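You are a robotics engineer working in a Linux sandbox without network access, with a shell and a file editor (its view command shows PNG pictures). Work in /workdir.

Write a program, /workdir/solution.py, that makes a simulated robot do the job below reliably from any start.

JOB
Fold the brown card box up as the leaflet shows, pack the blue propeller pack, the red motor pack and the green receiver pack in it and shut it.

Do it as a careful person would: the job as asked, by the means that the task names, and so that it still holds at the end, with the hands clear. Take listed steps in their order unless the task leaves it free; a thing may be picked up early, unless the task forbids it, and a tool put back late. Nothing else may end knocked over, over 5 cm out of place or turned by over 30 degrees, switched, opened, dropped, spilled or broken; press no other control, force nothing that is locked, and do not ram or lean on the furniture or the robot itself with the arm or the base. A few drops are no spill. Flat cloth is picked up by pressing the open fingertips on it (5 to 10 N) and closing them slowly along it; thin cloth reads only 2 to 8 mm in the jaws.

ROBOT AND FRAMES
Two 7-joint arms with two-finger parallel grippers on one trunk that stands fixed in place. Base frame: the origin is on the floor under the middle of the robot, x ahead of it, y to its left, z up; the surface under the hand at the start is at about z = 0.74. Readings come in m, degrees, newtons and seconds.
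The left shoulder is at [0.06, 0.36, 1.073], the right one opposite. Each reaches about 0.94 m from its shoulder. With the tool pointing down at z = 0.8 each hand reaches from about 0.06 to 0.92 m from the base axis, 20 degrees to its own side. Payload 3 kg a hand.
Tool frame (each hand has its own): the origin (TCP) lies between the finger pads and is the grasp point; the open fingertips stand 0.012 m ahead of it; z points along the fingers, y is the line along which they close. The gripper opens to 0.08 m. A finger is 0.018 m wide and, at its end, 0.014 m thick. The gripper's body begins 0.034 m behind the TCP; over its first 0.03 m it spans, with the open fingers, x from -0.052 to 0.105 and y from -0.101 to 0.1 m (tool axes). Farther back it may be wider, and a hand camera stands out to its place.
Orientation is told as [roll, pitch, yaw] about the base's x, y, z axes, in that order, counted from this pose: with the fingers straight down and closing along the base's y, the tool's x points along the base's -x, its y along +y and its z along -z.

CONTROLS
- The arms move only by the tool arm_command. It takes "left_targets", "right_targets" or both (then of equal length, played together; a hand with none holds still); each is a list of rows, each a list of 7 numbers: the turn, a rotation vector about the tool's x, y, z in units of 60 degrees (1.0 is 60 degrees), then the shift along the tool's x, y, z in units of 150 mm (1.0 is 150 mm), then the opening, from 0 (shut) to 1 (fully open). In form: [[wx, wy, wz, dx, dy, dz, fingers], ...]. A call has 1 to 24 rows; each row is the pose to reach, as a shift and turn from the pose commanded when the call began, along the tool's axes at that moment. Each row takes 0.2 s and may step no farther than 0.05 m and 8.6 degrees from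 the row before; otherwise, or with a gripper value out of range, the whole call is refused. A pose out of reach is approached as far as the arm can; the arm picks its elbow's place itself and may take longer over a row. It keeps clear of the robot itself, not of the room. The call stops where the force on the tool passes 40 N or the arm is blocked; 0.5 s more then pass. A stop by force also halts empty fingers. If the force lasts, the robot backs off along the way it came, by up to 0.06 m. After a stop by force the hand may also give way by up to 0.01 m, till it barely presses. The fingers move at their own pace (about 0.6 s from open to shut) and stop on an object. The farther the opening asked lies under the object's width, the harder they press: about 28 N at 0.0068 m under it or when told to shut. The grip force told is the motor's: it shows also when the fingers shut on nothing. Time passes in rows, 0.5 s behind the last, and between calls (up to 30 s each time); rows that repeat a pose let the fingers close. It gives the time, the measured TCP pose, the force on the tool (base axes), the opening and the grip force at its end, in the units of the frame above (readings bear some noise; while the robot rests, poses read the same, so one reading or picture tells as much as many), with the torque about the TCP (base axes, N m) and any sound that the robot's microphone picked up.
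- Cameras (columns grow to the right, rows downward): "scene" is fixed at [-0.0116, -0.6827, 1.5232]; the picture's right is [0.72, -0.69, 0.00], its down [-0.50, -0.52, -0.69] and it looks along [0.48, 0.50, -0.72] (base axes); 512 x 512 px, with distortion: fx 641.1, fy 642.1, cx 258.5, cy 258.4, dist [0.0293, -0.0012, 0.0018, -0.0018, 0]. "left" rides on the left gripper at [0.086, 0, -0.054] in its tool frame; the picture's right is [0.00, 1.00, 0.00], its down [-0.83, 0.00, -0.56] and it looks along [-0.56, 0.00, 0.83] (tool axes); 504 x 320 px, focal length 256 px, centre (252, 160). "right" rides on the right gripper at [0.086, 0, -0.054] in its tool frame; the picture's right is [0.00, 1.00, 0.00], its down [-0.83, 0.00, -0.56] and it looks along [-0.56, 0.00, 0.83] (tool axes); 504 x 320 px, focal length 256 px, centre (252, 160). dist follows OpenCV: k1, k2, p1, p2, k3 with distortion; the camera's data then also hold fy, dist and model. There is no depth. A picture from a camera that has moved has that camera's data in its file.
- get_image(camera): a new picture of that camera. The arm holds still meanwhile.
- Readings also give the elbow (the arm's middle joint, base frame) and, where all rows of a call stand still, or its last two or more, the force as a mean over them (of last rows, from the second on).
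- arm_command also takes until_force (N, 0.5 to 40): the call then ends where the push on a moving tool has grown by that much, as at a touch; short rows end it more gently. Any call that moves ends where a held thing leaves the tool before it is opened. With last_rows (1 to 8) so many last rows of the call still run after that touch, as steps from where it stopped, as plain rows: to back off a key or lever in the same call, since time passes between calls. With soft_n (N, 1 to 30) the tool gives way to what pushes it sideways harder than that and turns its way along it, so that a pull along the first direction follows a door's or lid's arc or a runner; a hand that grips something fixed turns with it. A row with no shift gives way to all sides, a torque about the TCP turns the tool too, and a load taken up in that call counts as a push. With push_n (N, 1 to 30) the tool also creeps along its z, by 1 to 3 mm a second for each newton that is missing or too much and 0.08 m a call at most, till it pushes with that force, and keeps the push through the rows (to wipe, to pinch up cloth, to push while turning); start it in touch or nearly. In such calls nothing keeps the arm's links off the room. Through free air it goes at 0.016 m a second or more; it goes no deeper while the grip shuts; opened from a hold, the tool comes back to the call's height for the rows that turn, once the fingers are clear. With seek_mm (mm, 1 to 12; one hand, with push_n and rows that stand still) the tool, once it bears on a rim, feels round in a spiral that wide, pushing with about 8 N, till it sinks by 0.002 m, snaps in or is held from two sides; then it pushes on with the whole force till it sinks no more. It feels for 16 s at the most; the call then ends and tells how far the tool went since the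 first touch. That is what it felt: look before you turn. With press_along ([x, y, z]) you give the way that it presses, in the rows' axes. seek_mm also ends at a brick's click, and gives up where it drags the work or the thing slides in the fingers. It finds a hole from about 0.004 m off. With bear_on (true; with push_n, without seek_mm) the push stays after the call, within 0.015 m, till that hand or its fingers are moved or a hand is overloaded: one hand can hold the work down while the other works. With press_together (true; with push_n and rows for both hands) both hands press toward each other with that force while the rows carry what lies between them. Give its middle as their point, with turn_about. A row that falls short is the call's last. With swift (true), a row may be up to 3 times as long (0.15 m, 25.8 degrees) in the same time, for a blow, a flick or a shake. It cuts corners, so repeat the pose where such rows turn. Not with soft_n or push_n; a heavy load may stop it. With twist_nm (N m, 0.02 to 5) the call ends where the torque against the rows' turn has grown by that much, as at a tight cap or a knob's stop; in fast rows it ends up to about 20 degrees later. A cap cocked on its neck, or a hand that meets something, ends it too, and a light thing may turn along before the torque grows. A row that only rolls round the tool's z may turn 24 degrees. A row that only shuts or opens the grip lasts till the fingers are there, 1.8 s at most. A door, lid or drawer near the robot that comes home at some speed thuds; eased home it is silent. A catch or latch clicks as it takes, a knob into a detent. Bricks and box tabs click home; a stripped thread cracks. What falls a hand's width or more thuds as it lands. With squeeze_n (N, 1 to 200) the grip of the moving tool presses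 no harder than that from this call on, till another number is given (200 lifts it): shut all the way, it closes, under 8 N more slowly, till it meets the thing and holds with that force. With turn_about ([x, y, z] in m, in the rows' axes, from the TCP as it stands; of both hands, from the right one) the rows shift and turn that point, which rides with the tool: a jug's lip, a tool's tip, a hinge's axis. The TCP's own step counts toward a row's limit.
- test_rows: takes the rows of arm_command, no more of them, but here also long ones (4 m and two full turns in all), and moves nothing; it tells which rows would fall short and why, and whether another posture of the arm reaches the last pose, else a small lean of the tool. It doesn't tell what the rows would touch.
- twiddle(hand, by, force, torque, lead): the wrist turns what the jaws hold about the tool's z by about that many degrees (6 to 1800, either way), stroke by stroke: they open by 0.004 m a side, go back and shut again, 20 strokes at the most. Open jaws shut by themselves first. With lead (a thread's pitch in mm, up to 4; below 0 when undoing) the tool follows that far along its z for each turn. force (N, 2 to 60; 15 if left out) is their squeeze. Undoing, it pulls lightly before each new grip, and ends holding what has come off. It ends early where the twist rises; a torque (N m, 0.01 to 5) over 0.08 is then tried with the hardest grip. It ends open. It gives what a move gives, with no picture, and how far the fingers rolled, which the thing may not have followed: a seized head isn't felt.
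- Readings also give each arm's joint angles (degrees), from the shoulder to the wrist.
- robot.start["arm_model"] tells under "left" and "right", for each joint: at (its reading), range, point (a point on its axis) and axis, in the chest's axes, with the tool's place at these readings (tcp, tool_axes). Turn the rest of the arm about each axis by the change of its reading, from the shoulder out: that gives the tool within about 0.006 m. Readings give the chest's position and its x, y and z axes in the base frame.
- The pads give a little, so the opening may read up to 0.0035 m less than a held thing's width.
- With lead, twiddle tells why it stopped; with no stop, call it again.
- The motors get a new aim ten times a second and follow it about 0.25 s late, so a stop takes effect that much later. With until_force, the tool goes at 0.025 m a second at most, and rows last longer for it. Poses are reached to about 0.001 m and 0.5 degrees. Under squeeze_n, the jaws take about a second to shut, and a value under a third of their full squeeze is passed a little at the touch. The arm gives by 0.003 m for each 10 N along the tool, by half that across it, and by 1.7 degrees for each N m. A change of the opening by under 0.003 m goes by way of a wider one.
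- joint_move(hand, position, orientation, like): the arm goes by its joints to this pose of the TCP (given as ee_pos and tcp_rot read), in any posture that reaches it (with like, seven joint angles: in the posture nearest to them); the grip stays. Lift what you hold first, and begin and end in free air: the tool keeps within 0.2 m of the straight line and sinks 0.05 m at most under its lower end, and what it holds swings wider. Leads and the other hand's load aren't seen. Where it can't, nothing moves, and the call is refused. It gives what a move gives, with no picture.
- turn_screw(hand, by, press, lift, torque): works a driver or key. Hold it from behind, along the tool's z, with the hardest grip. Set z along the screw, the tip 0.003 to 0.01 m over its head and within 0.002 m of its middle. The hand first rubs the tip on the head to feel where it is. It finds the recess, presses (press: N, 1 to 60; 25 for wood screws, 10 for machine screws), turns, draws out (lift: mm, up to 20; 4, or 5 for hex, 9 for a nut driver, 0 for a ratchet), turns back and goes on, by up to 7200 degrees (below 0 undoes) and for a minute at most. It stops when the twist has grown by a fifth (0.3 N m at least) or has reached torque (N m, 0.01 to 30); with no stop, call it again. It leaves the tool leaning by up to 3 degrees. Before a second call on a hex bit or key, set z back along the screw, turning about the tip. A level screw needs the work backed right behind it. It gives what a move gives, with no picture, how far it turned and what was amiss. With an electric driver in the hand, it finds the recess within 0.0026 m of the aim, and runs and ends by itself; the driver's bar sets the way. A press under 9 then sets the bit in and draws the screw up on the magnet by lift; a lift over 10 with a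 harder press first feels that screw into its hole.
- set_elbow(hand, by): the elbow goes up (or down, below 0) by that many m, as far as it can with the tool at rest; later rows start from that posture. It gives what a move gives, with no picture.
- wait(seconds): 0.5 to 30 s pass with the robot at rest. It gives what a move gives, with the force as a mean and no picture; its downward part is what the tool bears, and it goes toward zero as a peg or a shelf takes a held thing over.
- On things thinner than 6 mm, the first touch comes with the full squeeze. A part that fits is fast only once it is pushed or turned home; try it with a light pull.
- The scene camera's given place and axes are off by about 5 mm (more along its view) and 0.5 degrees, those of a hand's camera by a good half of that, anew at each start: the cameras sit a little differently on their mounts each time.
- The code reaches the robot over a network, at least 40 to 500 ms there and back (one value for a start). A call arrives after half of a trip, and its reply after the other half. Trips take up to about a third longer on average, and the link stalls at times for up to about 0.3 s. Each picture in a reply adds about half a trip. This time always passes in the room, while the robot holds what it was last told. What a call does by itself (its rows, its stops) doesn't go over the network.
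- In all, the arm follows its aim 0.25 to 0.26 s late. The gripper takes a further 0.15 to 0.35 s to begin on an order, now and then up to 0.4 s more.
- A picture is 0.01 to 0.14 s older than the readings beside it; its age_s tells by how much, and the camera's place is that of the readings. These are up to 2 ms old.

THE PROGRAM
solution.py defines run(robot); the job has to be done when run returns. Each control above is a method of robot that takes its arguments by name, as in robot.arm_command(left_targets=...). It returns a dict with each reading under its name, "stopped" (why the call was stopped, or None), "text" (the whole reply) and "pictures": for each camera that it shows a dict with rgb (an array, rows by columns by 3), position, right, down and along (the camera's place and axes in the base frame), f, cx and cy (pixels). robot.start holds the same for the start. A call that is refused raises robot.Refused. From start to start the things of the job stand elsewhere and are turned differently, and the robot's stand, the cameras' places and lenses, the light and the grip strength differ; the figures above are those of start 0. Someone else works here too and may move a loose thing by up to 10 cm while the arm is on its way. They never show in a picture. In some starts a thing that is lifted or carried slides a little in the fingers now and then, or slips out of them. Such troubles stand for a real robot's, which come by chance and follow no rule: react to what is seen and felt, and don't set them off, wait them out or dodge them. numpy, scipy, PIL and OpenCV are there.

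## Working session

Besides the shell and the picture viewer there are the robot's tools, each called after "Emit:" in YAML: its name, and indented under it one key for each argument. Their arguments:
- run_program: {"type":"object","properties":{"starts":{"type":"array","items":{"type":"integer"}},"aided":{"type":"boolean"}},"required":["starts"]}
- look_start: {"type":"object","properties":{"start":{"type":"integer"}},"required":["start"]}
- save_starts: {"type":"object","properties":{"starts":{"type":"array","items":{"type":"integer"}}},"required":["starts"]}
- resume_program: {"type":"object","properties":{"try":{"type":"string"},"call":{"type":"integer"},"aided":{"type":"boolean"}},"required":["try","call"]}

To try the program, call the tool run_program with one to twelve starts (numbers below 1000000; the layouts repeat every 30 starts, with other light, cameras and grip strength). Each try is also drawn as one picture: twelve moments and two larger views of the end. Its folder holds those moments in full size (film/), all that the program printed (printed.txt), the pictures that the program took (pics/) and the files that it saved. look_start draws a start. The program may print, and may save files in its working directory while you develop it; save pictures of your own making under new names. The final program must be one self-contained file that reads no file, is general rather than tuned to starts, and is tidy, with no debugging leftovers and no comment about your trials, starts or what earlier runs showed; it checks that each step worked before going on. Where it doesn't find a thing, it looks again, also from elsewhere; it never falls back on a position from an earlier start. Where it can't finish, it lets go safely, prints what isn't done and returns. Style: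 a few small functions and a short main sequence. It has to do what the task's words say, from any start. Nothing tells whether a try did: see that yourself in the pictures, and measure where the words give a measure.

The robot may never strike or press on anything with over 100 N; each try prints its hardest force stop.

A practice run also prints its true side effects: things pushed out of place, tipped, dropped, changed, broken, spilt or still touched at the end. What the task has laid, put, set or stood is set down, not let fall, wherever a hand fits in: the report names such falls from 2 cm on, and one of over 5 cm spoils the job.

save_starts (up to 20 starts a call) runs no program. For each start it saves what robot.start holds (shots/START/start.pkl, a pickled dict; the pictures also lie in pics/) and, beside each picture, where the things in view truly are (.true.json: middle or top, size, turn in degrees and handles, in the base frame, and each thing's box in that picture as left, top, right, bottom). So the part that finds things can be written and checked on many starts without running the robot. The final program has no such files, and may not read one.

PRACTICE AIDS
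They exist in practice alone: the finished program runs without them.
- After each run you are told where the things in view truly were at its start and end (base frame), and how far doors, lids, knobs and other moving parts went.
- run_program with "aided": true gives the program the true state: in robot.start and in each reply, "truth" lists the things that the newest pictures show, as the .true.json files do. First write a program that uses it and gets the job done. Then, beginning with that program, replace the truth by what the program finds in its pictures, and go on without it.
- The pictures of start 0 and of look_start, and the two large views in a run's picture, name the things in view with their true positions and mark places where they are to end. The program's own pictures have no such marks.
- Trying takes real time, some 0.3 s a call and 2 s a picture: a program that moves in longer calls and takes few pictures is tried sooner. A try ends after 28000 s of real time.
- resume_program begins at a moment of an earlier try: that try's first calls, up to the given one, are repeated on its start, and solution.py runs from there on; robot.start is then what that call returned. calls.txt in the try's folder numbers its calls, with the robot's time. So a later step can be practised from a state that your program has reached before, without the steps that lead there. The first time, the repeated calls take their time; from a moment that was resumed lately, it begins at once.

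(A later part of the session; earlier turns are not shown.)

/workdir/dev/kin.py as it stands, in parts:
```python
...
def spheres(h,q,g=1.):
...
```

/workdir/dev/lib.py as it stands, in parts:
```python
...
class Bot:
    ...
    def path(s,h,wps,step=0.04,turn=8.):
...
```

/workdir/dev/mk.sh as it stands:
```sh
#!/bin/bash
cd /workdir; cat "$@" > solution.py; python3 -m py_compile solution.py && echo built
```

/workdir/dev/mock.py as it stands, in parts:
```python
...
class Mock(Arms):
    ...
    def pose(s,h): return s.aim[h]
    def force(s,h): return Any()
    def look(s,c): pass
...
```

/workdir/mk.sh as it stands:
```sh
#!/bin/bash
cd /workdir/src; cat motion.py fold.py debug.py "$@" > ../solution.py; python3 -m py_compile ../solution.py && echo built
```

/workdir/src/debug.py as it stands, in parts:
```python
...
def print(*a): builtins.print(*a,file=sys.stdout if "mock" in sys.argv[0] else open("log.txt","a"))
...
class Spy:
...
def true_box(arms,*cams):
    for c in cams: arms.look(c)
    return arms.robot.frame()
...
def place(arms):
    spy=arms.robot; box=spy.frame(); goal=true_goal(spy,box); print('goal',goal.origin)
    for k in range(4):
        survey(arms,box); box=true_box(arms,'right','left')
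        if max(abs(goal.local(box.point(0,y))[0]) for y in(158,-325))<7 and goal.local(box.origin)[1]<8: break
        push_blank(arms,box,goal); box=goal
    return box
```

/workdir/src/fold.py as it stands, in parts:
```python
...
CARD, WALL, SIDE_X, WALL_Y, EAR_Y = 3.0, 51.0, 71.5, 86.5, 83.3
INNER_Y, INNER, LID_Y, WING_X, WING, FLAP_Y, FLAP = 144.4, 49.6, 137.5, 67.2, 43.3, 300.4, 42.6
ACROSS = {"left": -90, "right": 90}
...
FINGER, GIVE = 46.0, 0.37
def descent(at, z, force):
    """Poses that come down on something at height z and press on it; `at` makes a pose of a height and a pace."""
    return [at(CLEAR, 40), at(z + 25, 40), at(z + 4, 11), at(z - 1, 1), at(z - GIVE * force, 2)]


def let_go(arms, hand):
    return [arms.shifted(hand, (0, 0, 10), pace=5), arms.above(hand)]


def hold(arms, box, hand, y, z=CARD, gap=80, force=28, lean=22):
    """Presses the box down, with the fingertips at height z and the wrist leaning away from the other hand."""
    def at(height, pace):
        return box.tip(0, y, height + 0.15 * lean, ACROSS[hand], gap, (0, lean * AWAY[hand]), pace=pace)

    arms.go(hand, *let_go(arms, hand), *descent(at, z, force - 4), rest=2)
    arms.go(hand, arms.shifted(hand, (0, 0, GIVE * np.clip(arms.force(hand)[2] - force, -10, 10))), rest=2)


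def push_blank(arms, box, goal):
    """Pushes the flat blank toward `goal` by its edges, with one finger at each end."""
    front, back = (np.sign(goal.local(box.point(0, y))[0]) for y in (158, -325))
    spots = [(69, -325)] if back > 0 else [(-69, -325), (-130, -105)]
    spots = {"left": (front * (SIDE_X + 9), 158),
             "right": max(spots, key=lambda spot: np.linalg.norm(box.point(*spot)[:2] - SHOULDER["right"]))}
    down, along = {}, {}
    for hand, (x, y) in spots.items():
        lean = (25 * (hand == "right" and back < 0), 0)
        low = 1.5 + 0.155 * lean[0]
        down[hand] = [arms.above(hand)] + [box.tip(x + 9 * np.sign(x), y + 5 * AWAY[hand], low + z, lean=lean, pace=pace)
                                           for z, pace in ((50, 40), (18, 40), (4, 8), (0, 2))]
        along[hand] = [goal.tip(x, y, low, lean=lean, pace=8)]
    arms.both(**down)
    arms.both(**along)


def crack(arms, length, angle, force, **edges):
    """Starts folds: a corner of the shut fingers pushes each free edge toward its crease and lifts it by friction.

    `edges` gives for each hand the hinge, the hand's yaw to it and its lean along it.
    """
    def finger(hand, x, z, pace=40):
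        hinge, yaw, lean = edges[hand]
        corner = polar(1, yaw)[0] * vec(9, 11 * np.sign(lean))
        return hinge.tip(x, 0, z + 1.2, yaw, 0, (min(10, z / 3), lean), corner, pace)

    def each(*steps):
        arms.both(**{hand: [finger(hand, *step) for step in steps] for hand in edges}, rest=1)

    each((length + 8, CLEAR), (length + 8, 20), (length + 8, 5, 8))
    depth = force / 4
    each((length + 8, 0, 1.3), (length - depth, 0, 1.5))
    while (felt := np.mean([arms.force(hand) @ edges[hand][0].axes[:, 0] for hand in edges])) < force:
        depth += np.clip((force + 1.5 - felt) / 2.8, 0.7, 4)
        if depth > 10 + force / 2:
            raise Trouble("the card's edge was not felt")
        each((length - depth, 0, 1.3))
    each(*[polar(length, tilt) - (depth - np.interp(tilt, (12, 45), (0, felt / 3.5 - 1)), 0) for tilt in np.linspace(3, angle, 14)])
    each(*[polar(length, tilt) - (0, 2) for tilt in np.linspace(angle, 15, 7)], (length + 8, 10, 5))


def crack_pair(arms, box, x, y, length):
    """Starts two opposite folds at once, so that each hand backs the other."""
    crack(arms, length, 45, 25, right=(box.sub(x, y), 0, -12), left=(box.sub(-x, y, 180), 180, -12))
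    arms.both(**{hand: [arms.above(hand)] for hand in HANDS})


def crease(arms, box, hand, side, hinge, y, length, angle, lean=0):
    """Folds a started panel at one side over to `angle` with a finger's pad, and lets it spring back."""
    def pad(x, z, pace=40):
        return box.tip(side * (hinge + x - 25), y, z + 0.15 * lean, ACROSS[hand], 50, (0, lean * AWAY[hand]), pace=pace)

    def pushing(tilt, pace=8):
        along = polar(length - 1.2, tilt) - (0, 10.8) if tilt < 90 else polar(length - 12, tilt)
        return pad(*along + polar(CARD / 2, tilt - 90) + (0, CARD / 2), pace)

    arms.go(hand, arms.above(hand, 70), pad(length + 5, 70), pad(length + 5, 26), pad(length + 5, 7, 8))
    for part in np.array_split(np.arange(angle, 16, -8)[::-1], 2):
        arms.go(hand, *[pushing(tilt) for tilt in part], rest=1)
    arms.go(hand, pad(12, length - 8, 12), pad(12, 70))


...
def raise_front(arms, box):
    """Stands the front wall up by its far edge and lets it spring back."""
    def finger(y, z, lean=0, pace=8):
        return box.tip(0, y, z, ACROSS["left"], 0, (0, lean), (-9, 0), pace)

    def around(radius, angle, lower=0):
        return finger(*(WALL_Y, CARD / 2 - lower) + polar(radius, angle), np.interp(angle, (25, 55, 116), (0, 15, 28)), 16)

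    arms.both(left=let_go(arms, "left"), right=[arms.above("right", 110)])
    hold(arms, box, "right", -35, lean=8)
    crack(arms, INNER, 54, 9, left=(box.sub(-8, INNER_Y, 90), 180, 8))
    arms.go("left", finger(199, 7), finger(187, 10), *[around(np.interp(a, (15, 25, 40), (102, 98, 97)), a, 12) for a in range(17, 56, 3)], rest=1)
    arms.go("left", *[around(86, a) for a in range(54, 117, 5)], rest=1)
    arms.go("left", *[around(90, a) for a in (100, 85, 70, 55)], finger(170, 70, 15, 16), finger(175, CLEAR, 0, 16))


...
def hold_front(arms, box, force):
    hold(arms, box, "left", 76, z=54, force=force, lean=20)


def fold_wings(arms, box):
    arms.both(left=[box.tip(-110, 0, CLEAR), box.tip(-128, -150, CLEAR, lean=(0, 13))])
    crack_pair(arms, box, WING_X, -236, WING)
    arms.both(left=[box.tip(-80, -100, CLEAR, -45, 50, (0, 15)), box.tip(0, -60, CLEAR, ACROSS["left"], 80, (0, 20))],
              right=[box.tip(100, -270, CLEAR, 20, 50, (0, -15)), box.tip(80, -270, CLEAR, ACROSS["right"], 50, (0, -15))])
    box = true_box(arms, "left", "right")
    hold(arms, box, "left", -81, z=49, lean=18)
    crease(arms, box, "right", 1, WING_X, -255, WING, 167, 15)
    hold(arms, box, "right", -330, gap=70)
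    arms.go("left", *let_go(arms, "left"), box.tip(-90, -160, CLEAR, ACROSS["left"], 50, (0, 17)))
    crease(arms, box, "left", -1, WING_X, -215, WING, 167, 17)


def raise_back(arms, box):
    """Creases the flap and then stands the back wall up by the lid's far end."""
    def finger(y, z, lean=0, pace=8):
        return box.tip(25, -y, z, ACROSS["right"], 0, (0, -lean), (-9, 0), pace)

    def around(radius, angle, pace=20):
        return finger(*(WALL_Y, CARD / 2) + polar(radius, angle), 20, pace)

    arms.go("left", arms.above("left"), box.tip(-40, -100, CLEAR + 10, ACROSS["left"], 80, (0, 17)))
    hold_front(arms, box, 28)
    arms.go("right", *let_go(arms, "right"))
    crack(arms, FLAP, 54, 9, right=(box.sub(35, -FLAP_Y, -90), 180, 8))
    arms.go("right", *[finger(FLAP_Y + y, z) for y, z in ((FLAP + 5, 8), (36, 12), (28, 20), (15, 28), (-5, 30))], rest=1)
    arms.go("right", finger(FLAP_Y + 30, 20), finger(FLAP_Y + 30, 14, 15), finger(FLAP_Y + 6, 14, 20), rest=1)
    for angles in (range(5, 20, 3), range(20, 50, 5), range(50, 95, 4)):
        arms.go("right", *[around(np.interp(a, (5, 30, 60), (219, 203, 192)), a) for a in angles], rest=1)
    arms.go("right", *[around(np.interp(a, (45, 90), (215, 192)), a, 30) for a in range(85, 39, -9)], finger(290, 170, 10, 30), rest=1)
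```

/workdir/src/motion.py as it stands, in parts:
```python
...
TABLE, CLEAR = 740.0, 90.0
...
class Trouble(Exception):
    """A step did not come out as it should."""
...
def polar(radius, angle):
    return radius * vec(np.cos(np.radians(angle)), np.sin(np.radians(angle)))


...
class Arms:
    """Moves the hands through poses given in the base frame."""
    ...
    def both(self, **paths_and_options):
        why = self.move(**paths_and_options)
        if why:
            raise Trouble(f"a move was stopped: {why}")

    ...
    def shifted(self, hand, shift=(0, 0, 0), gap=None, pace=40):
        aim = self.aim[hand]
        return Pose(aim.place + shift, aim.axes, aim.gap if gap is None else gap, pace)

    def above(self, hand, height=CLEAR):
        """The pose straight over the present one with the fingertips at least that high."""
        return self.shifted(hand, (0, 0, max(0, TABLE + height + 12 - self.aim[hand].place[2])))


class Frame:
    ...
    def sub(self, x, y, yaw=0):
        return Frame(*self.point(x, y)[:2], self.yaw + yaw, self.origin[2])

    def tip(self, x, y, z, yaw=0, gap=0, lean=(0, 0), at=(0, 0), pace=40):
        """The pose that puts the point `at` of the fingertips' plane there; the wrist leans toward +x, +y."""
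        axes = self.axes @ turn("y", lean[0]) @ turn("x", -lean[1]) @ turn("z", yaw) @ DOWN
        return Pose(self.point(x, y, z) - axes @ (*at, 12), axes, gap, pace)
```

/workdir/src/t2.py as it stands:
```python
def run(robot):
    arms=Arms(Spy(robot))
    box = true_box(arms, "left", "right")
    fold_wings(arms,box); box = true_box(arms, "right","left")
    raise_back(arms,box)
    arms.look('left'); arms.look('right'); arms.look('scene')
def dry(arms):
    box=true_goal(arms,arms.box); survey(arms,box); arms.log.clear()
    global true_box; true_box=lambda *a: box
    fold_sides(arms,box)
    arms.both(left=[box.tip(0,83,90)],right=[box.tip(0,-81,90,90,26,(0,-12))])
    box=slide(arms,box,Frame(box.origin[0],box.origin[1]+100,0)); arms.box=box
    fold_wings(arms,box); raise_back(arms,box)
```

```bash
cd /workdir; ls dev runs | head -150; cat dev/out.sh; cat dev/mock.py; cat dev/vis.py; cat dev/mont.py; cat dev/lay.py
```

```text
dev:
e1.py
e10.py
e11.py
e12.py
e13.py
e14.py
e15.py
e16.py
e17.py
e18.py
e19.py
e2.py
e20.py
e21.py
e22.py
e23.py
e24.py
e3.py
e4.py
e5.py
e6.py
e7.py
e8.py
e9.py
kin.py
lay.py
lib.py
lib2.py
lib3.py
mk.sh
mock.py
mont.py
out.sh
s1.py
s2.py
short.py
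vis.py

runs:
003_start0
004_start0
005_start0
006_start0
007_start0
008_start0
009_start0
010_start0
011_start0
012_start0
013_start0
014_start0
015_start0
016_start0
017_start0
018_start0
019_start0
020_start0
021_start0
022_start0
023_start0
024_start0
025_start0
026_start0
027_start0
028_start0
029_start0
030_start0
031_start0
032_start0
033_start0
034_start0
035_start0
036_start0
037_start0
038_start0
039_start0
040_start0
041_start0
042_start0
043_start0
044_start0
044_start2
045_start2
046_start20
048_start5
049_start5
050_start5
051_start5
052_start5
053_start5
054_start5
055_start5
056_start5
057_start5
058_start5
059_start5
060_start5
061_start5
062_start5
063_start5
064_start5
065_start5
066_start5
067_start5
068_start5
069_start5
070_start5
d=$(ls -d /workdir/runs/* | tail -1); cat $d/log.txt 2>/dev/null | sed 's/  */ /g; s/\[ /[/g; s/ \]/]/g' | cut -c1-${1:-220}; tail -n 4 $d/printed.txt
"""kinematic dry run: python3 dev/mock.py tN.py [layouts]"""
import sys,json,glob,pickle,os
sys.path[:0]=['/workdir/dev']
from kin import *
from multiprocessing import Pool
src=''.join(open('/workdir/src/'+f).read() for f in('motion.py','fold.py','debug.py',sys.argv[1])); exec(compile(src,'sol','exec'))
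def layout(s):
    T={}
    for f in glob.glob(f'/workdir/shots/{s}/pics/*.true.json'):
        t=json.load(open(f)); t=t.get('things',t) if isinstance(t,dict) else t
        for x in t: T[x['name'].replace('brown card box ','')]=x
    return T
class Any:
    def __matmul__(s,o): return 26.
    def __getitem__(s,o): return 26.
class Mock(Arms):
    def __init__(s,n):
        st=pickle.load(open(f'/workdir/shots/{n}/start.pkl','rb')); s.reading=st; s.truth=layout(n); s.robot=s
        s.aim={h:Arms.pose(s,h) for h in HANDS}; s.q={h:np.array(st[h+'_joint angles']) for h in HANDS}; s.log={}; s.rows=0; s.calls=0
        s.S={h:spheres(h,s.q[h]) for h in HANDS}; s.fake=vec(0,0,0)
        t=s.truth['brown card box']; s.box=Frame(*1000*vec(*t['centre'][:2]),t['yaw']%360-180)
        s.leaf=vec(*s.truth['box leaflet']['centre']); s.foot=1000*s.leaf[0]-96.5
    def pose(s,h): return s.aim[h]
    def force(s,h): return Any()
    def look(s,c): pass
    def move(s,rest=0,**kw):
        fr=sys._getframe(1); names=[]
        while fr and fr.f_code.co_filename=='sol' or fr.f_code.co_name=='go':
            if fr.f_code.co_name not in('go','dry','both','each'): names.append(fr.f_code.co_name)
            fr=fr.f_back
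        tag='/'.join(names[::-1][:2])+getattr(s,'tag','')
        P={h:s.between(h,p) for h,p in kw.items() if h in HANDS}; n=max(map(len,P.values())); s.rows+=n+rest; s.calls+=(n+rest+23)//24
        last={h:s.aim[h] for h in P}
        for i in range(n):
            cur={h:p[min(i,len(p)-1)] for h,p in P.items()}
            if i<n-1 and all(np.linalg.norm(cur[h].place-last[h].place)<25 and np.abs(cur[h].axes-last[h].axes).max()<0.15 for h in P): continue
            last=cur; m=s.log.setdefault(tag,{})
            def note(k,v,w=''):
                if v<m.get(k,(1e9,))[0]: m[k]=(round(v),w)
            for h,p in cur.items():
                s.q[h],e=ik(h,p.place/1000,p.axes,s.q[h],it=12); s.S[h]=spheres(h,s.q[h],p.gap/80)
                lo,hi=np.array(M[h]['range']).T; mg=np.minimum(s.q[h]-lo,hi-s.q[h]); mg[3]=min(mg[3],(s.q[h][3]-25)/2)
                note('joint',mg.min() if e<0.002 else -1000*e,f'{h[0]}{mg.argmin()+1}')
                C=np.array([x[1] for x in s.S[h]]); r=np.array([x[2] for x in s.S[h]])
                d=np.maximum((s.foot/1000-C[:,0])*0.866+(C[:,2]-0.74)*0.5,np.maximum(np.abs(C[:,1]-s.leaf[1])-0.21,C[:,2]-1.005))-r
                note('leaf',1000*d.min(),h[0]+s.S[h][d.argmin()][0])
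                d=np.maximum(s.leaf[0]-0.04-C[:,0],np.abs(C[:,2]-1.24)-0.05)-r; note('shelf',1000*d.min(),h[0]+s.S[h][d.argmin()][0])
                pz=min((p.place+p.axes@v)[2]-740 for v in((105,20,-38),(105,-20,-38),(30,101,-34),(-30,101,-34),(30,-101,-34),(-30,-101,-34))); note('table',pz,h[0])
            c=clear(s.S['left'],s.S['right']); note('arms',c[0],c[1]+'-'+c[2])
        s.aim.update({h:p[-1] for h,p in P.items()})
def one(n):
    a=Mock(n); dry(a); return n,a.log,a.rows,a.calls
if __name__=='__main__':
    N=[int(x) for x in sys.argv[2:]] or range(30)
    with Pool(2) as p: out=p.map(one,N)
    print('rows',out[0][2],'calls',out[0][3])
    for tag in dict.fromkeys(t for o in out for t in o[1]):
        line=tag.ljust(34)
        for k,lim in(('arms',30),('joint',4),('leaf',10),('shelf',20),('table',4)):
            v=sorted((o[1][tag][k][0],o[0],o[1][tag][k][1]) for o in out if tag in o[1]); bad=[x[1] for x in v if x[0]<lim]
            line+=f" {k} {v[0][0]}@{v[0][1]}:{v[0][2]}"+(f" BAD{bad}" if bad else '')
        print(line)
import numpy as np, cv2, json
from PIL import Image
def load(f):
    c=json.load(open(f.replace('.png','.json')))
    c={k:(np.array(v) if isinstance(v,list) else v) for k,v in c.items()}
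    c['rgb']=np.array(Image.open(f).convert('RGB')); return c
def project(c,P):
    d=np.asarray(P)-c['position']; z=d@c['along']; x=d@c['right']/z; y=d@c['down']/z
    if 'dist' in c:
        k1,k2,p1,p2,k3=c['dist']; r=x*x+y*y; q=1+k1*r+k2*r*r+k3*r**3
        x,y=x*q+2*p1*x*y+p2*(r+2*x*x),y*q+p1*(r+2*y*y)+2*p2*x*y
    return np.stack([c['cx']+c['f']*x,c['cy']+c.get('fy',c['f'])*y],-1),z
def top(c,o,yaw,xr,yr,res,z):
    # picture: up=+x, left=+y
    xs=np.arange(xr[1],xr[0],-res); ys=np.arange(yr[1],yr[0],-res)
    X,Y=np.meshgrid(xs,ys,indexing='ij'); a=np.radians(yaw)
    P=np.stack([o[0]+X*np.cos(a)-Y*np.sin(a),o[1]+X*np.sin(a)+Y*np.cos(a),0*X+z],-1)
    uv,zz=project(c,P); uv[zz<0.01]=-10
    return cv2.remap(c['rgb'],uv[...,0].astype('f4'),uv[...,1].astype('f4'),cv2.INTER_CUBIC)
import sys
from PIL import Image, ImageDraw
# usage: mont.py out cols scale files...
out,cols,sc=sys.argv[1],int(sys.argv[2]),float(sys.argv[3]); fs=sys.argv[4:]
ims=[]
for f in fs:
    im=Image.open(f).convert('RGB')
    if ('_left' in f or '_right' in f): im=im.rotate(180)
    im=im.resize((int(im.width*sc),int(im.height*sc)),Image.LANCZOS)
    ImageDraw.Draw(im).text((3,3),f.split('/')[-1],fill=(255,255,0))
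    ims.append(im)
w=max(i.width for i in ims);h=max(i.height for i in ims)
W=Image.new('RGB',(w*cols,h*((len(ims)+cols-1)//cols)))
for i,im in enumerate(ims): W.paste(im,((i%cols)*w,(i//cols)*h))
W.save(out)
import sys,json,glob,pickle
sys.path[:0]=['/workdir/dev']
from kin import *
exec(open('/workdir/src/motion.py').read())
def layout(s):
    T={}
    for f in glob.glob(f'/workdir/shots/{s}/pics/*.true.json'):
        t=json.load(open(f)); t=t.get('things',t) if isinstance(t,dict) else t
        for x in t: T[x['name'].replace('brown card box ','')]=x
    return T
def goal(T,gapx=188):
    foot=1000*T['box leaflet']['centre'][0]-96.5; out=[]
    for n,(l,w) in (('blue propeller pack',(84,34)),('red motor pack',(44,40)),('green receiver pack',(58,34))):
        if n in T:
            p=T[n]; f=Frame(*1000*vec(*p['centre'][:2]),p['yaw']); out+=[f.point(i*l/2,j*w/2) for i in(-1,0,1) for j in(-1,0,1)]
    C=np.array(out); C=C[np.abs(C[:,0]-(foot-gapx))<110]
    return Frame(foot-gapx,min(1000*T['brown card box']['centre'][1],C[:,1].min()-232),0),foot,1000*T['box leaflet']['centre'][1],C[:,1].min()
L=[layout(s) for s in range(30)]
def check(poses,foot,ly):
    S={};o={}
    for h,p in poses.items():
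        q,e=ik(h,p.place/1000,p.axes); S[h]=spheres(h,q,p.gap/80); lo,hi=np.array(M[h]['range']).T; mg=np.minimum(q-lo,hi-q); mg[3]=min(mg[3],(q[3]-25)/2)
        o['j'+h[0]]=round(mg.min() if e<0.002 else -1000*e)
        C=np.array([x[1] for x in S[h]]); r=np.array([x[2] for x in S[h]])
        d=np.maximum((foot/1000-C[:,0])*0.866+(C[:,2]-0.74)*0.5,np.maximum(np.abs(C[:,1]-ly/1000)-0.21,C[:,2]-1.005))-r
        o['leaf']=min(o.get('leaf',999),round(1000*d.min()))
    if len(S)>1: c=clear(S['left'],S['right']); o['arms']=c[0]; o['who']=c[1]+'-'+c[2]
    return o
def worst(make,N=range(30),gapx=188):
    R=[]
    for n in N:
        b,foot,ly,_=goal(L[n],gapx); R.append((n,check(make(b),foot,ly)))
    s=''
    for k in R[0][1]:
        if k=='who': continue
        n,o=min(R,key=lambda r:r[1][k]); s+=f" {k} {o[k]}@{n}"+(':'+o['who'] if k=='arms' else '')
    return s
if __name__=='__main__':
    for n,T in enumerate(L):
        b,foot,ly,py=goal(T); t=T['brown card box']
        print(n,'start',np.round(1000*vec(*t['centre'][:2])),round(t['yaw']%360-180),'foot-x',round(foot-1000*t['centre'][0]),'goal',b.origin[:2].round(),'leaf y',round(ly-b.origin[1]),'pack y',round(py-b.origin[1]))
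```

View /workdir/start0/pics/000_scene.png

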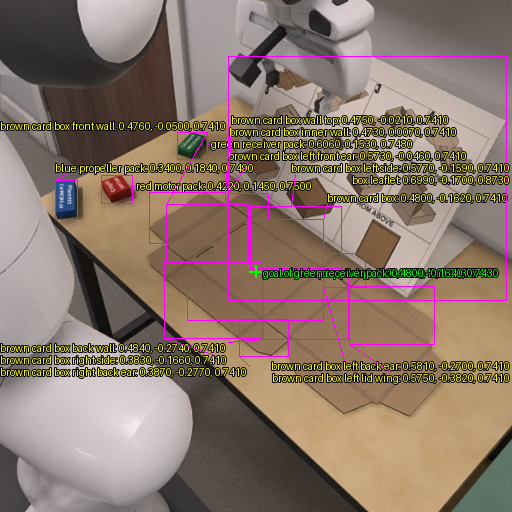

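```bash
cd /workdir; python3 - <<'E'
import re
s=open('src/fold.py').read()
a=s.index('def hold(arms'); b=s.index('def push_blank')
s=s[:a]+'''def hold(arms, hand, spot, z=CARD, gap=80, force=28, lean=-22):
    """Presses the box down at `spot`, with the fingertips at height z and the wrist leaning out of the way."""
    def at(height, pace):
        return spot.tip(0, 0, height + 0.15 * abs(lean), 0, gap, (lean, 0), pace=pace)

    arms.go(hand, *let_go(arms, hand), *descent(at, z, force - 4), rest=2)
    arms.go(hand, arms.shifted(hand, (0, 0, GIVE * np.clip(arms.force(hand)[2] - force, -10, 10))), rest=2)


def hold_end(arms, box, hand, y, **how):
    hold(arms, hand, box.sub(0, y, ACROSS[hand]), **how)


'''+s[b:]
a=s.index('def crack(arms'); b=s.index('def crease')
s=s[:a]+'''def crack(arms, hand, hinge, yaw, length, angle=54, force=9):
    """Starts a fold: the shut fingers push the free edge toward its crease and lift it by friction."""
    def finger(x, z, pace=40):
        return hinge.tip(x, 0, z + 0.7, yaw, 0, (min(12, z / 3), 0), (polar(9, yaw)[0], 0), pace)

    def go(*steps):
        arms.go(hand, *[finger(*step) for step in steps], rest=2)
        return arms.force(hand) @ hinge.axes

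    depth = 2
    go((length + 8, CLEAR), (length + 8, 20), (length + 8, 5, 8))
    felt = go((length + 8, 0, 1.3), (length - depth, 0, 1.5))[0]
    while felt < force:
        depth += np.clip((force + 1.5 - felt) / 2.8, 0.7, 4)
        if depth > 15:
            raise Trouble("the card's edge was not felt")
        felt = go((length - depth, 0, 1.3))[0]
    borne = go(*[polar(length, tilt) - (depth - np.interp(tilt, (12, 45), (0, felt / 3.5 - 1)), 0) for tilt in np.linspace(3, angle, 14)])
    go(*[polar(length, tilt) - (0, 2) for tilt in np.linspace(angle, 15, 7)], (length + 8, 10, 5))
    return np.linalg.norm(borne) > 2.5


def crack_both(arms, box, x, y, length):
    """Starts two opposite folds in turn, while the other hand pins the card in line with the push."""
    hold(arms, "left", box.sub(-48, y + 15))
    crack(arms, "right", box.sub(x, y - 15), 0, length)
    arms.both(left=[*let_go(arms, "left"), box.tip(-x - length - 8, y + 15, CLEAR)], right=[arms.above("right")])
    hold(arms, "right", box.sub(48, y - 15), lean=25)
    crack(arms, "left", box.sub(-x, y + 15, 180), 180, length)
    arms.both(left=[arms.above("left")], right=let_go(arms, "right"))


'''+s[b:]
s=s.replace('crack_pair(','crack_both(')
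s=re.sub(r'hold\(arms, box, "',r'hold_end(arms, box, "',s)
s=s.replace('-35, lean=8)','-35, lean=-8)').replace('force=force, lean=20)','force=force, lean=-20)').replace('z=49, lean=18)','z=49, lean=-18)')
s=s.replace('crack(arms, INNER, 54, 9, left=(box.sub(-8, INNER_Y, 90), 180, 8))','crack(arms, "left", box.sub(0, INNER_Y, 90), 180, INNER)')
s=s.replace('crack(arms, FLAP, 54, 9, right=(box.sub(35, -FLAP_Y, -90), 180, 8))','crack(arms, "right", box.sub(25, -FLAP_Y, -90), 180, FLAP)')
open('src/fold.py','w').write(s)
E
grep -n "hold_end\|hold(" src/fold.py; export OMP_NUM_THREADS=1; time python3 dev/mock.py t2.py 5 7 11 23 2
```

```text
21:def hold(arms, hand, spot, z=CARD, gap=80, force=28, lean=-22):
30:def hold_end(arms, box, hand, y, **how):
31:    hold(arms, hand, box.sub(0, y, ACROSS[hand]), **how)
75:    hold(arms, "left", box.sub(-48, y + 15))
78:    hold(arms, "right", box.sub(48, y - 15), lean=25)
103:    hold_end(arms, box, "right", -155)
131:        hold_end(arms, box, "right", -240)
134:    hold_end(arms, box, "left", 177)
148:    hold_end(arms, box, "right", -35, lean=-8)
203:    hold_end(arms, box, "left", 76, z=54, force=force, lean=-20)
212:    hold_end(arms, box, "left", -81, z=49, lean=-18)
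214:    hold_end(arms, box, "right", -330, gap=70)multiprocessing.pool.RemoteTraceback: 
"""
Traceback (most recent call last):
  File "/workdir/dev/mock.py", line 52, in one
    a=Mock(n); dry(a); return n,a.log,a.rows,a.calls
               ~~~^^^
  File "sol", line 452, in dry
  File "sol", line 236, in fold_sides
  File "sol", line 213, in crack_both
  File "sol", line 199, in crack
TypeError: 'float' object is not subscriptable
"""

The above exception was the direct cause of the following exception:

Traceback (most recent call last):
  File "/workdir/dev/mock.py", line 55, in <module>
    with Pool(2) as p: out=p.map(one,N)
                           ~~~~~^^^^^^^
TypeError: 'float' object is not subscriptable

real	0m1.599s
user	0m1.905s
sys	0m0.215s
```

```bash
cd /workdir; sed -i 's/def __matmul__(s,o): return 26./def __matmul__(s,o): return np.array([26.,26,26])/' dev/mock.py; export OMP_NUM_THREADS=1; time python3 dev/mock.py t2.py 5 7 11 23 2; ./mk.sh t2.py
```

```text
rows 767 calls 75
fold_sides/crack_both              arms 31@11:l6-l5 joint -33@2:l7 BAD[2, 23, 11] leaf 32@2:rplug shelf 33@2:rl7 table 4@2:l
fold_sides                         arms 37@7:l6-l5 joint 14@7:r4 leaf 88@2:rhand shelf 60@2:rl7 table 121@2:r
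fold_sides/hold_end                arms 59@7:l6-l5 joint 6@7:r4 leaf 94@2:rhand shelf 140@7:rl5 table 4@2:r
fold_sides/crease                  arms 49@2:l6-l6 joint 28@2:l4 leaf 16@2:lhand shelf 96@2:ll7 table 53@2:l
                                   arms -37@7:l7-l5 BAD[7, 5, 23, 2, 11] joint 3@7:r4 BAD[7] leaf 106@2:rhand shelf 149@7:rl5 table 32@2:r
slide                              arms 33@7:l7-l5 joint 7@7:r4 leaf 73@2:rhand shelf 70@2:rl7 table 76@2:l
fold_wings                         arms 58@11:l7-l5 joint 15@2:l4 leaf 67@2:rhand shelf 63@2:rl7 table 101@2:l
fold_wings/crack_both              arms 20@11:l7-l5 BAD[11, 2] joint 15@23:l7 leaf 43@2:rplug shelf 50@2:rl7 table 4@2:l
fold_wings/hold_end                arms 114@5:l6-l5 joint 4@23:r4 leaf 94@2:rhand shelf 149@7:rl6 table 4@2:r
fold_wings/crease                  arms 39@11:plug-l6 joint 9@23:r4 leaf 24@2:rhand shelf 108@2:rl7 table 27@2:l
raise_back                         arms 54@23:l5-plug joint 3@23:r4 BAD[23] leaf 80@2:rhand shelf 131@2:rl7 table 22@2:r
raise_back/hold_front              arms 171@5:plug-l6 joint 18@23:l4 leaf 120@2:lhand shelf 190@2:ll7 table 58@2:l
raise_back/crack                   arms 228@23:l6-l5 joint 7@23:r4 leaf 80@2:rhand shelf 169@2:rl6 table 47@2:r
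built
real	0m6.306s
user	0m10.321s
sys	0m0.104s
```

Emit:
resume_program:
  try: "069_start5"
  call: 92
  aided: true

```text
start 5: the program crashed; ended at 257 s after 10 calls; force stops 1, the hardest at 40 N; side effects: spares box lid is still touched; picture: runs/071_start5/film.png
truly, at the start (base frame, m): brown card box middle [0.473, -0.14, 0.741], turned 179.0 degrees; blue propeller pack middle [0.391, 0.129, 0.749], turned -26.0 degrees; brown card box inside top [0.473, -0.141, 0.743], turned 179.0 degrees; red motor pack middle [0.551, 0.09, 0.75], turned -56.0 degrees; green receiver pack middle [0.579, 0.172, 0.748], turned -29.0 degrees; box leaflet middle [0.699, -0.17, 0.873], turned -90.0 degrees; brown card box left side middle [0.57, -0.14, 0.741], turned to -0.0 degrees (shut 90.0, open 0.0); brown card box left back ear middle [0.569, -0.252, 0.741], turned to 0.0 degrees (shut 90.0, open 0.0); brown card box back wall middle [0.472, -0.252, 0.741], turned to -0.0 degrees (shut 90.0, open 0.0); brown card box left front ear middle [0.571, -0.028, 0.741], turned to -0.0 degrees (shut 90.0, open 0.0); brown card box left lid wing middle [0.558, -0.363, 0.741], turned to 0.0 degrees (shut 90.0, open 0.0); brown card box front wall middle [0.474, -0.027, 0.741], turned to -0.0 degrees (shut 90.0, open 0.0); brown card box lid middle [0.471, -0.359, 0.741], turned to 0.0 degrees (shut 90.0, open 0.0); brown card box right side middle [0.376, -0.139, 0.741], turned to -0.0 degrees (shut 90.0, open 0.0); brown card box right back ear middle [0.375, -0.25, 0.741], turned to 0.0 degrees (shut 90.0, open 0.0); brown card box wall top middle [0.474, 0.002, 0.741], turned to -0.0 degrees (shut 90.0, open 0.0)
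truly, at the end (base frame, m): brown card box middle [0.42, -0.042, 0.742], turned -180.0 degrees; blue propeller pack middle [0.391, 0.129, 0.749], turned -26.0 degrees; brown card box inside top [0.42, -0.044, 0.743], turned -180.0 degrees; red motor pack middle [0.551, 0.09, 0.75], turned -56.0 degrees; green receiver pack middle [0.579, 0.172, 0.748], turned -29.0 degrees; brown card box right lid wing middle [0.333, -0.265, 0.742], turned to 1.4 degrees (shut 90.0, open 0.0); brown card box left lid wing middle [0.507, -0.264, 0.742], turned to -0.0 degrees (shut 90.0, open 0.0); brown card box lid middle [0.42, -0.261, 0.741], turned to 0.2 degrees (shut 90.0, open 0.0); brown card box lid flap middle [0.42, -0.363, 0.742], turned to 0.2 degrees (shut 90.0, open 0.0); brown card box back wall middle [0.42, -0.154, 0.742], turned to -0.2 degrees (shut 90.0, open 0.0); brown card box right back ear middle [0.377, -0.123, 0.767], turned to 93.4 degrees (shut 90.0, open 0.0); brown card box left back ear middle [0.463, -0.123, 0.767], turned to 93.1 degrees (shut 90.0, open 0.0); box leaflet middle [0.699, -0.17, 0.873], turned -90.0 degrees; brown card box right side middle [0.348, -0.042, 0.767], turned to 90.2 degrees (shut 90.0, open 0.0); brown card box left side middle [0.491, -0.042, 0.767], turned to 90.5 degrees (shut 90.0, open 0.0); brown card box right front ear middle [0.378, 0.041, 0.767], turned to 89.6 degrees (shut 90.0, open 0.0)
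truly, parts that move: brown card box left side turns from 90 (shut) to 0 (open) degrees: -0 at the start, -0 to 90.6 on the way, 90.5 at the end; brown card box left back ear turns from 90 (shut) to 0 (open) degrees: 0 at the start, 0 to 93.1 on the way, 93.1 at the end; brown card box back wall turns from 90 (shut) to 0 (open) degrees: -0 at the start, -0.3 to -0 on the way, -0.2 at the end; brown card box left front ear turns from 90 (shut) to 0 (open) degrees: -0 at the start, -0 to -0 on the way, -0 at the end; brown card box left lid wing turns from 90 (shut) to 0 (open) degrees: 0 at the start, 0 to 0.5 on the way, -0 at the end; brown card box front wall turns from 90 (shut) to 0 (open) degrees: -0 at the start, -0 to 89.6 on the way, 89.6 at the end; brown card box lid turns from 90 (shut) to 0 (open) degrees: 0 at the start, 0 to 0.2 on the way, 0.2 at the end; brown card box right side turns from 90 (shut) to 0 (open) degrees: -0 at the start, -0 to 90.3 on the way, 90.2 at the end
Traceback (most recent call last):
  File "solution.py", line 446, in run
    fold_wings(arms,box); box = true_box(arms, "right","left")
    ~~~~~~~~~~^^^^^^^^^^
  File "solution.py", line 345, in fold_wings
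    crack_both(arms, box, WING_X, -236, WING)
    ~~~~~~~~~~^^^^^^^^^^^^^^^^^^^^^^^^^^^^^^^
  File "solution.py", line 213, in crack_both
    crack(arms, "right", box.sub(x, y - 15), 0, length)
    ~~~~~^^^^^^^^^^^^^^^^^^^^^^^^^^^^^^^^^^^^^^^^^^^^^^
  File "solution.py", line 205, in crack
    borne = go(*[polar(length, tilt) - (depth - np.interp(tilt, (12, 45), (0, felt / 3.5 - 1)), 0) for tilt in np.linspace(3, angle, 14)])
  File "solution.py", line 194, in go
    arms.go(hand, *[finger(*step) for step in steps], rest=2)
    ~~~~~~~^^^^^^^^^^^^^^^^^^^^^^^^^^^^^^^^^^^^^^^^^^^^^^^^^^
  File "solution.py", line 107, in go
    self.both(**{hand: poses}, **options)
    ~~~~~~~~~^^^^^^^^^^^^^^^^^^^^^^^^^^^^
  File "solution.py", line 104, in both
    raise Trouble(f"a move was stopped: {why}")
<run_path>.Trouble: a move was stopped: stopped in row 8 (left hand): the force on the tool passed its limit at 40 N (the readings are from after the stop); the commanded pose is now the measured one
```

```bash
cd /workdir; bash dev/out.sh 200
```

```text
[1] true_box:422 look left wt=79 iw=100 fw=90 rfe=90 rs=90 ls=91 rbe=93 lbe=93
[2] true_box:422 look right wt=79 iw=100 fw=90 rfe=90 rs=90 ls=91 rbe=93 lbe=93
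frame [420.4 -39.6 740.] 0.3
[3] fold_wings:344 L[-128. -152.8 89.] g0.2/24 F[1 1 1] b[0 0 0]-0 rfe=90 rs=90 ls=91 rbe=93 lbe=93 
[4] hold:163 L[-47.5 -221. 6.2] g80.0/0 F[-1 7 16] b[0 0 0]-0 rfe=90 rs=90 ls=91 rbe=93 lbe=93 
[5] hold:164 L[-47.5 -221. 6.2] g80.0/0 F[0 7 22] b[0 0 0]-0 rfe=90 rs=90 ls=91 rbe=93 lbe=93 
[6] crack:198 lF[0 7 22] R[127.7 -251.8 5.3] g0.3/27 F[0 0 0] b[0 -1 0]-0 rfe=90 rs=90 ls=90 rbe=93 lbe=93 
[7] crack:199 lF[0 7 21] R[119.1 -252.6 1.5] g0.3/26 F[3 0 0] b[0 -1 0]-0 rfe=90 rs=90 ls=90 rbe=93 lbe=93 
[8] crack:204 lF[-1 6 21] R[118.6 -252.9 2.4] g0.3/26 F[8 0 1] b[0 -1 0]-0 rfe=90 rs=90 ls=90 rbe=93 lbe=93 
[9] crack:204 lF[-1 6 21] R[118.3 -253. 2.8] g0.3/27 F[9 -2 0] b[0 -1 0]-0 rfe=90 rs=90 ls=90 rbe=93 lbe=93 
[10] crack:205 R[114. -253.3 17.4] g0.3/26 F[0 0 0] b[0 -2 0]-0 rfe=90 rs=90 ls=90 rbe=93 lbe=93 rlw=1 ['stops so far: 1, the hardest at 40 N', 'stopped in row 8 (left hand): the force on the tool pas
    ~~~~~~~~~^^^^^^^^^^^^^^^^^^^^^^^^^^^^
  File "solution.py", line 104, in both
    raise Trouble(f"a move was stopped: {why}")
<run_path>.Trouble: a move was stopped: stopped in row 8 (left hand): the force on the tool passed its limit at 40 N (the readings are from after the stop); the commanded pose is now the measured one
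```

View /workdir/runs/071_start5/film.png

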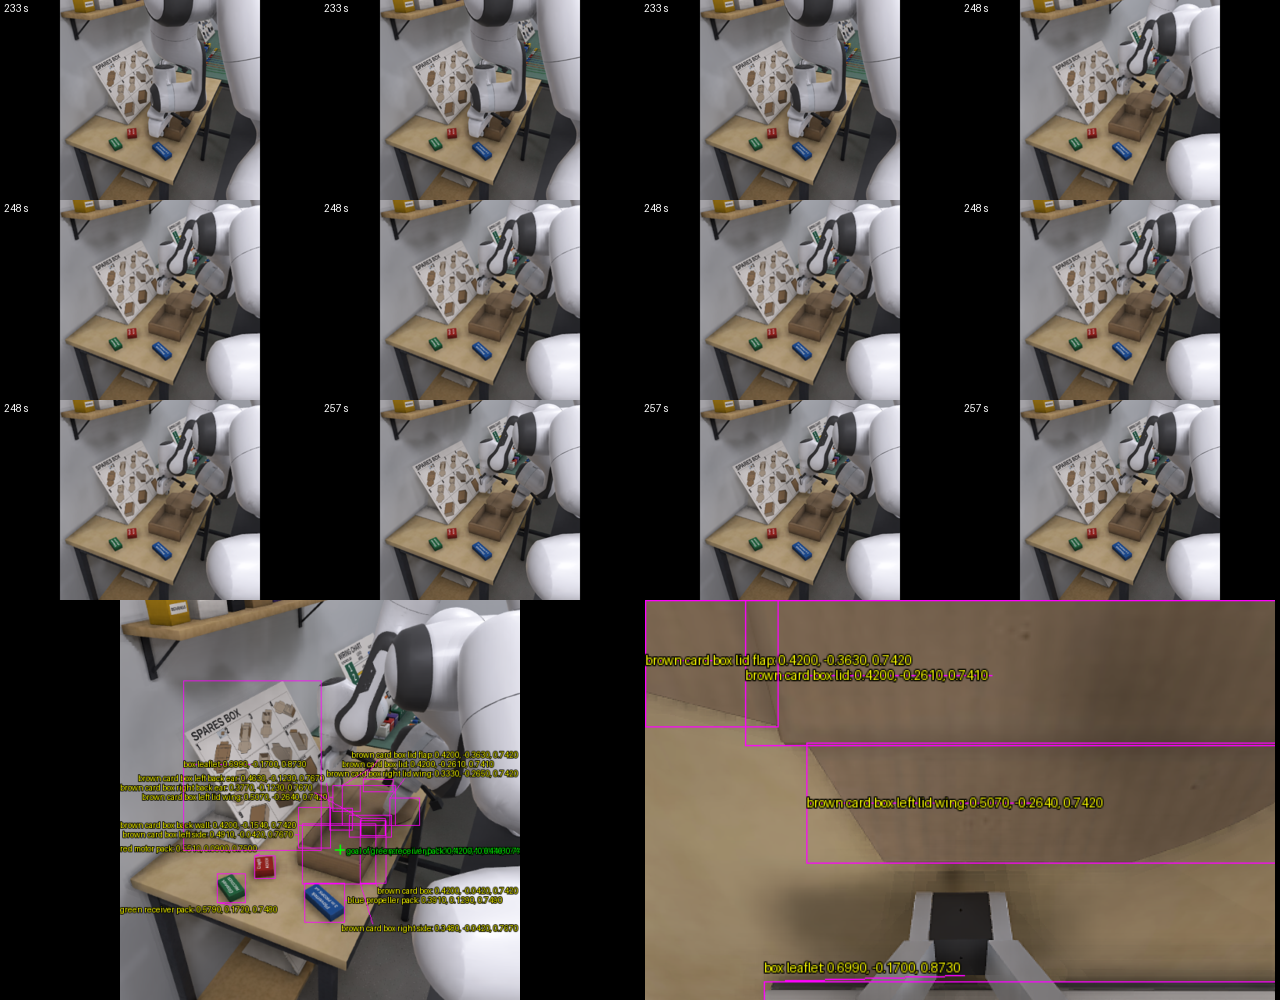

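```bash
cd /workdir; cat runs/071_start5/joints.txt; tail -12 runs/071_start5/calls.txt | cut -c1-300; cat runs/071_start5/log.txt | tail -1; grep -l "spares" shots/*/pics/*.true.json | wc -l; python3 - <<'E'
import sys
sys.path[:0]=['dev']
from lay import *
import collections
c=collections.Counter(k for T in L for k in T)
print(c)
for n,T in enumerate(L):
    for k,v in T.items():
        if 'spares' in k: print(n,k,v.get('centre'),v.get('size'))
E
```

```text
(1, [13.9, 15.1, 25.4, 141.2, -14.6, 25.8, 52.1], [3.6, 15.3, 3.2, 138.3, 27.0, 27.6, -17.3], False, False)
(2, [13.9, 15.1, 25.4, 141.2, -14.6, 25.8, 52.1], [3.6, 15.3, 3.2, 138.3, 27.0, 27.6, -17.3], False, False)
(3, [36.9, 29.5, 27.4, 124.5, -21.8, 18.9, 80.3], [3.6, 15.3, 3.2, 138.3, 27.0, 27.6, -17.3], False, False)
(4, [60.8, 49.8, 5.4, 93.7, -44.9, 35.0, 101.4], [3.6, 15.3, 3.2, 138.3, 27.0, 27.6, -17.3], False, False)
(5, [60.9, 49.9, 5.4, 93.7, -44.9, 35.0, 101.4], [3.6, 15.3, 3.2, 138.3, 27.0, 27.6, -17.3], False, False)
(6, [60.9, 49.9, 5.4, 93.7, -44.9, 35.0, 101.4], [12.9, 28.8, -3.9, 134.7, 5.8, 18.3, 3.6], False, False)
(7, [60.9, 49.9, 5.4, 93.7, -44.9, 35.0, 101.4], [12.8, 28.4, -3.6, 137.4, 6.2, 13.9, 3.4], False, False)
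(8, [60.9, 49.9, 5.4, 93.7, -44.9, 35.0, 101.3], [12.8, 28.2, -3.6, 137.8, 6.2, 13.5, 3.4], False, False)
(9, [60.9, 49.9, 5.4, 93.7, -44.9, 35.0, 101.3], [12.9, 28.1, -3.6, 137.9, 6.2, 13.3, 3.5], False, False)
(10, [60.9, 49.8, 5.6, 93.8, -44.8, 35.0, 101.0], [12.6, 25.9, -3.8, 135.9, 5.5, 23.0, 3.4], False, False)
91 233.5 s arm_command
92 234.8 s arm_command
93 235.2 s get_image
94 235.8 s get_image
95 238.7 s arm_command
96 243.9 s arm_command
97 245.4 s arm_command
98 248.1 s arm_command
99 251.6 s arm_command
100 253.5 s arm_command
101 254.9 s arm_command
102 257.2 s arm_command
[10] crack:205 R[ 114.  -253.3   17.4] g0.3/26 F[0 0 0] b[ 0 -2  0]-0 rfe=90 rs=90 ls=90 rbe=93 lbe=93 rlw=1 ['stops so far: 1, the hardest at 40 N', 'stopped in row 8 (left hand): the force on the tool passed its limit at 40 N (the readings are from after the stop); the commanded pose is now the measured one']
0
Counter({'brown card box': 30, 'blue propeller pack': 30, 'inside': 30, 'red motor pack': 30, 'green receiver pack': 30, 'box leaflet': 30, 'left side': 30, 'left back ear': 30, 'back wall': 30, 'left front ear': 22, 'front wall': 22, 'right back ear': 22, 'right side': 19, 'left lid wing': 19, 'lid': 19, 'wall top': 17, 'inner wall': 15, 'label carton': 10, 'right front ear': 9, 'lens carton': 8, 'right lid wing': 8, 'lamp strip carton': 5, 'lid flap': 5, 'connector carton': 4, 'light switch': 2, 'bearing carton': 2, 'skid carton': 2})
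```

```bash
cd /workdir; cat dev/kin.py; python3 - <<'E'
import sys
sys.path[:0]=['dev']
from kin import *
for ql,qr in (([60.9, 49.9, 5.4, 93.7, -44.9, 35.0, 101.3], [12.9, 28.1, -3.6, 137.9, 6.2, 13.3, 3.5]),([60.9, 49.8, 5.6, 93.8, -44.8, 35.0, 101.0], [12.6, 25.9, -3.8, 135.9, 5.5, 23.0, 3.4])):
    A=spheres('left',np.array(ql),1);B=spheres('right',np.array(qr),0)
    D={}
    for a in A:
        for b in B:
            d=1000*(np.linalg.norm(a[1]-b[1])-a[2]-b[2]); D[a[0],b[0]]=min(d,D.get((a[0],b[0]),1e9))
    print(sorted((round(v),k) for k,v in D.items())[:8])
E
```

```text
import numpy as np, pickle
from scipy.spatial.transform import Rotation as Rot
M=pickle.load(open('/workdir/shots/0/start.pkl','rb'))['arm_model']
CH=np.array([0,0,1.073])
def fk(h,q):
    m=M[h]; R=np.eye(3); t=np.zeros(3); P=[];A=[]
    for i in range(7):
        p=R@np.array(m['point'][i])+t; a=R@np.array(m['axis'][i]); a/=np.linalg.norm(a); P.append(p+CH);A.append(a)
        Q=Rot.from_rotvec(a*np.radians(q[i]-m['at'][i])).as_matrix(); R=Q@R; t=Q@(t-p)+p
    return R@np.array(m['tcp'])+t+CH, R@np.array(m['tool_axes']).T, np.array(P), np.array(A)
def ik(h,p,R,q0=None,it=60):
    m=M[h]; q=np.array(m['at'] if q0 is None else q0,float); lo,hi=np.array(m['range']).T
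    for _ in range(it):
        x,Q,P,A=fk(h,q)
        e=np.r_[p-x,0.3*Rot.from_matrix(R@Q.T).as_rotvec()]
        J=np.vstack([np.cross(A,x-P).T,0.3*A.T]); Ji=J.T@np.linalg.inv(J@J.T+1e-4*np.eye(6))
        n=np.zeros(7); n[2]=-np.radians(q[2]-10)*0.2; n[4]=-np.radians(q[4])*0.1
        d=Ji@e+(np.eye(7)-Ji@J)@n; d*=min(1,0.3/max(abs(d).max(),1e-9))
        q=np.clip(q+np.degrees(d),lo,hi)
        if np.linalg.norm(e)<2e-4 and abs(d).max()<2e-3: break
    return q,np.linalg.norm(e)
def spheres(h,q,g=1.):
    x,R,P,A=fk(h,q); S=[]
    def add(n,pts,r): S.extend((n,p,r) for p in pts)
    L=lambda a,b,n: np.linspace(a,b,n)
    T=lambda *v: x+R@np.array(v)/1000
    for z in(-46,-70,-90):
        for xx in(-18,18): add('hand',L(T(xx,-90,z),T(xx,90,z),9),0.013)
    add('cam',[T(86,0,-56)],0.02); add('cam',L(T(30,0,-90),T(80,0,-62),4),0.008)
    add('plug',[T(-38,0,-95),T(-38,0,-70)],0.017)
    for s in(-1,1):
        add('finger',L(T(0,s*(7+40*g),4),T(0,s*(16+40*g),-30),4),0.009)
    add('l7',L(T(0,0,-115),T(0,0,-255),6),0.046); add('l7',[T(0,-60,-128),T(0,60,-128)],0.028)
    W=P[5]; a=A[5]*(-1 if h=='left' else 1)
    add('l6',L(W,T(0,0,-207),3),0.05); add('l6',L(W,W+a*0.08,3),0.05)
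    E=P[3]; u=(W-E)/np.linalg.norm(W-E); u=A[4]*np.sign(A[4]@u)
    add('l5',L(W+a*0.095,W+a*0.07-u*0.16,5),0.04); add('l5',L(W-u*0.17,W-u*0.36,5),0.06)
    add('elbow',L(E-A[3]*0.06,E+A[3]*0.06,3),0.06)
    return S
def clear(Sa,Sb):
    a=np.array([s[1] for s in Sa]);b=np.array([s[1] for s in Sb])
    d=np.linalg.norm(a[:,None]-b[None],axis=2)-np.array([s[2] for s in Sa])[:,None]-np.array([s[2] for s in Sb])[None]
    i,j=np.unravel_index(d.argmin(),d.shape); return round(d.min()*1000),Sa[i][0],Sb[j][0]
[(43, ('l6', 'l6')), (48, ('l6', 'l5')), (48, ('plug', 'cam')), (52, ('hand', 'cam')), (53, ('l7', 'l6')), (61, ('plug', 'l6')), (71, ('finger', 'cam')), (71, ('l7', 'l5'))]
[(48, ('plug', 'cam')), (60, ('hand', 'cam')), (62, ('l6', 'l6')), (68, ('l6', 'l5')), (72, ('l7', 'cam')), (77, ('l7', 'l6')), (84, ('finger', 'cam')), (89, ('plug', 'l6'))]
```

```bash
cd /workdir; cat > src/t4.py <<'E'
def crack(arms, hand, hinge, yaw, length, angle=54, force=9):
    def finger(x, z, pace=40):
        return hinge.tip(x, 0, z + 0.7 - drop, yaw, 0, (min(12, z / 3), 0), (polar(9, yaw)[0], 0), pace)

    def go(*steps):
        arms.go(hand, *[finger(*step) for step in steps], rest=2)
        return arms.force(hand) @ hinge.axes

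    depth, drop = 2, 0
    go((length + 8, CLEAR), (length + 8, 20), (length + 8, 5, 8))
    felt = go((length + 8, 0, 1.3), (length - depth, 0, 1.5))[0]
    while felt < force:
        depth += np.clip((force + 1.5 - felt) / 2.8, 0.7, 4)
        drop += np.clip(arms.pose(hand).place[2] - TABLE - 12.9, -1, 1)
        if depth > 15:
            raise Trouble("the card's edge was not felt")
        felt = go((length - depth, 0, 1.3))[0]
    for part in np.array_split(np.linspace(3, angle, 14),7):
        borne = go(*[polar(length, tilt) - (depth - np.interp(tilt, (12, 45), (0, felt / 3.5 - 1)), 0) for tilt in part])
    go(*[polar(length, tilt) - (0, 2) for tilt in np.linspace(angle, 15, 7)], (length + 8, 10, 5))
    return np.linalg.norm(borne) > 2.5
def run(robot):
    arms=Arms(Spy(robot))
    box = true_box(arms, "left", "right")
    arms.both(left=[box.tip(-110, 0, CLEAR), box.tip(-128, -150, CLEAR, lean=(0, 13))])
    x,y,length=WING_X, -236, WING
    hold(arms, "left", box.sub(-35, y + 25),lean=-20)
    arms.go('right',box.tip(120,-260,90)); arms.look('right')
    crack(arms, "right", box.sub(x, y - 25), 0, length)
    arms.both(left=[*let_go(arms, "left"), box.tip(-x - length - 8, y + 15, CLEAR)], right=[arms.above("right")])
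    hold(arms, "right", box.sub(35, y - 25), lean=25); arms.look('left')
    crack(arms, "left", box.sub(-x, y + 25, 180), 180, length)
    arms.both(left=[arms.above("left")], right=let_go(arms, "right"))
E
./mk.sh t4.py
```

```text
built
```

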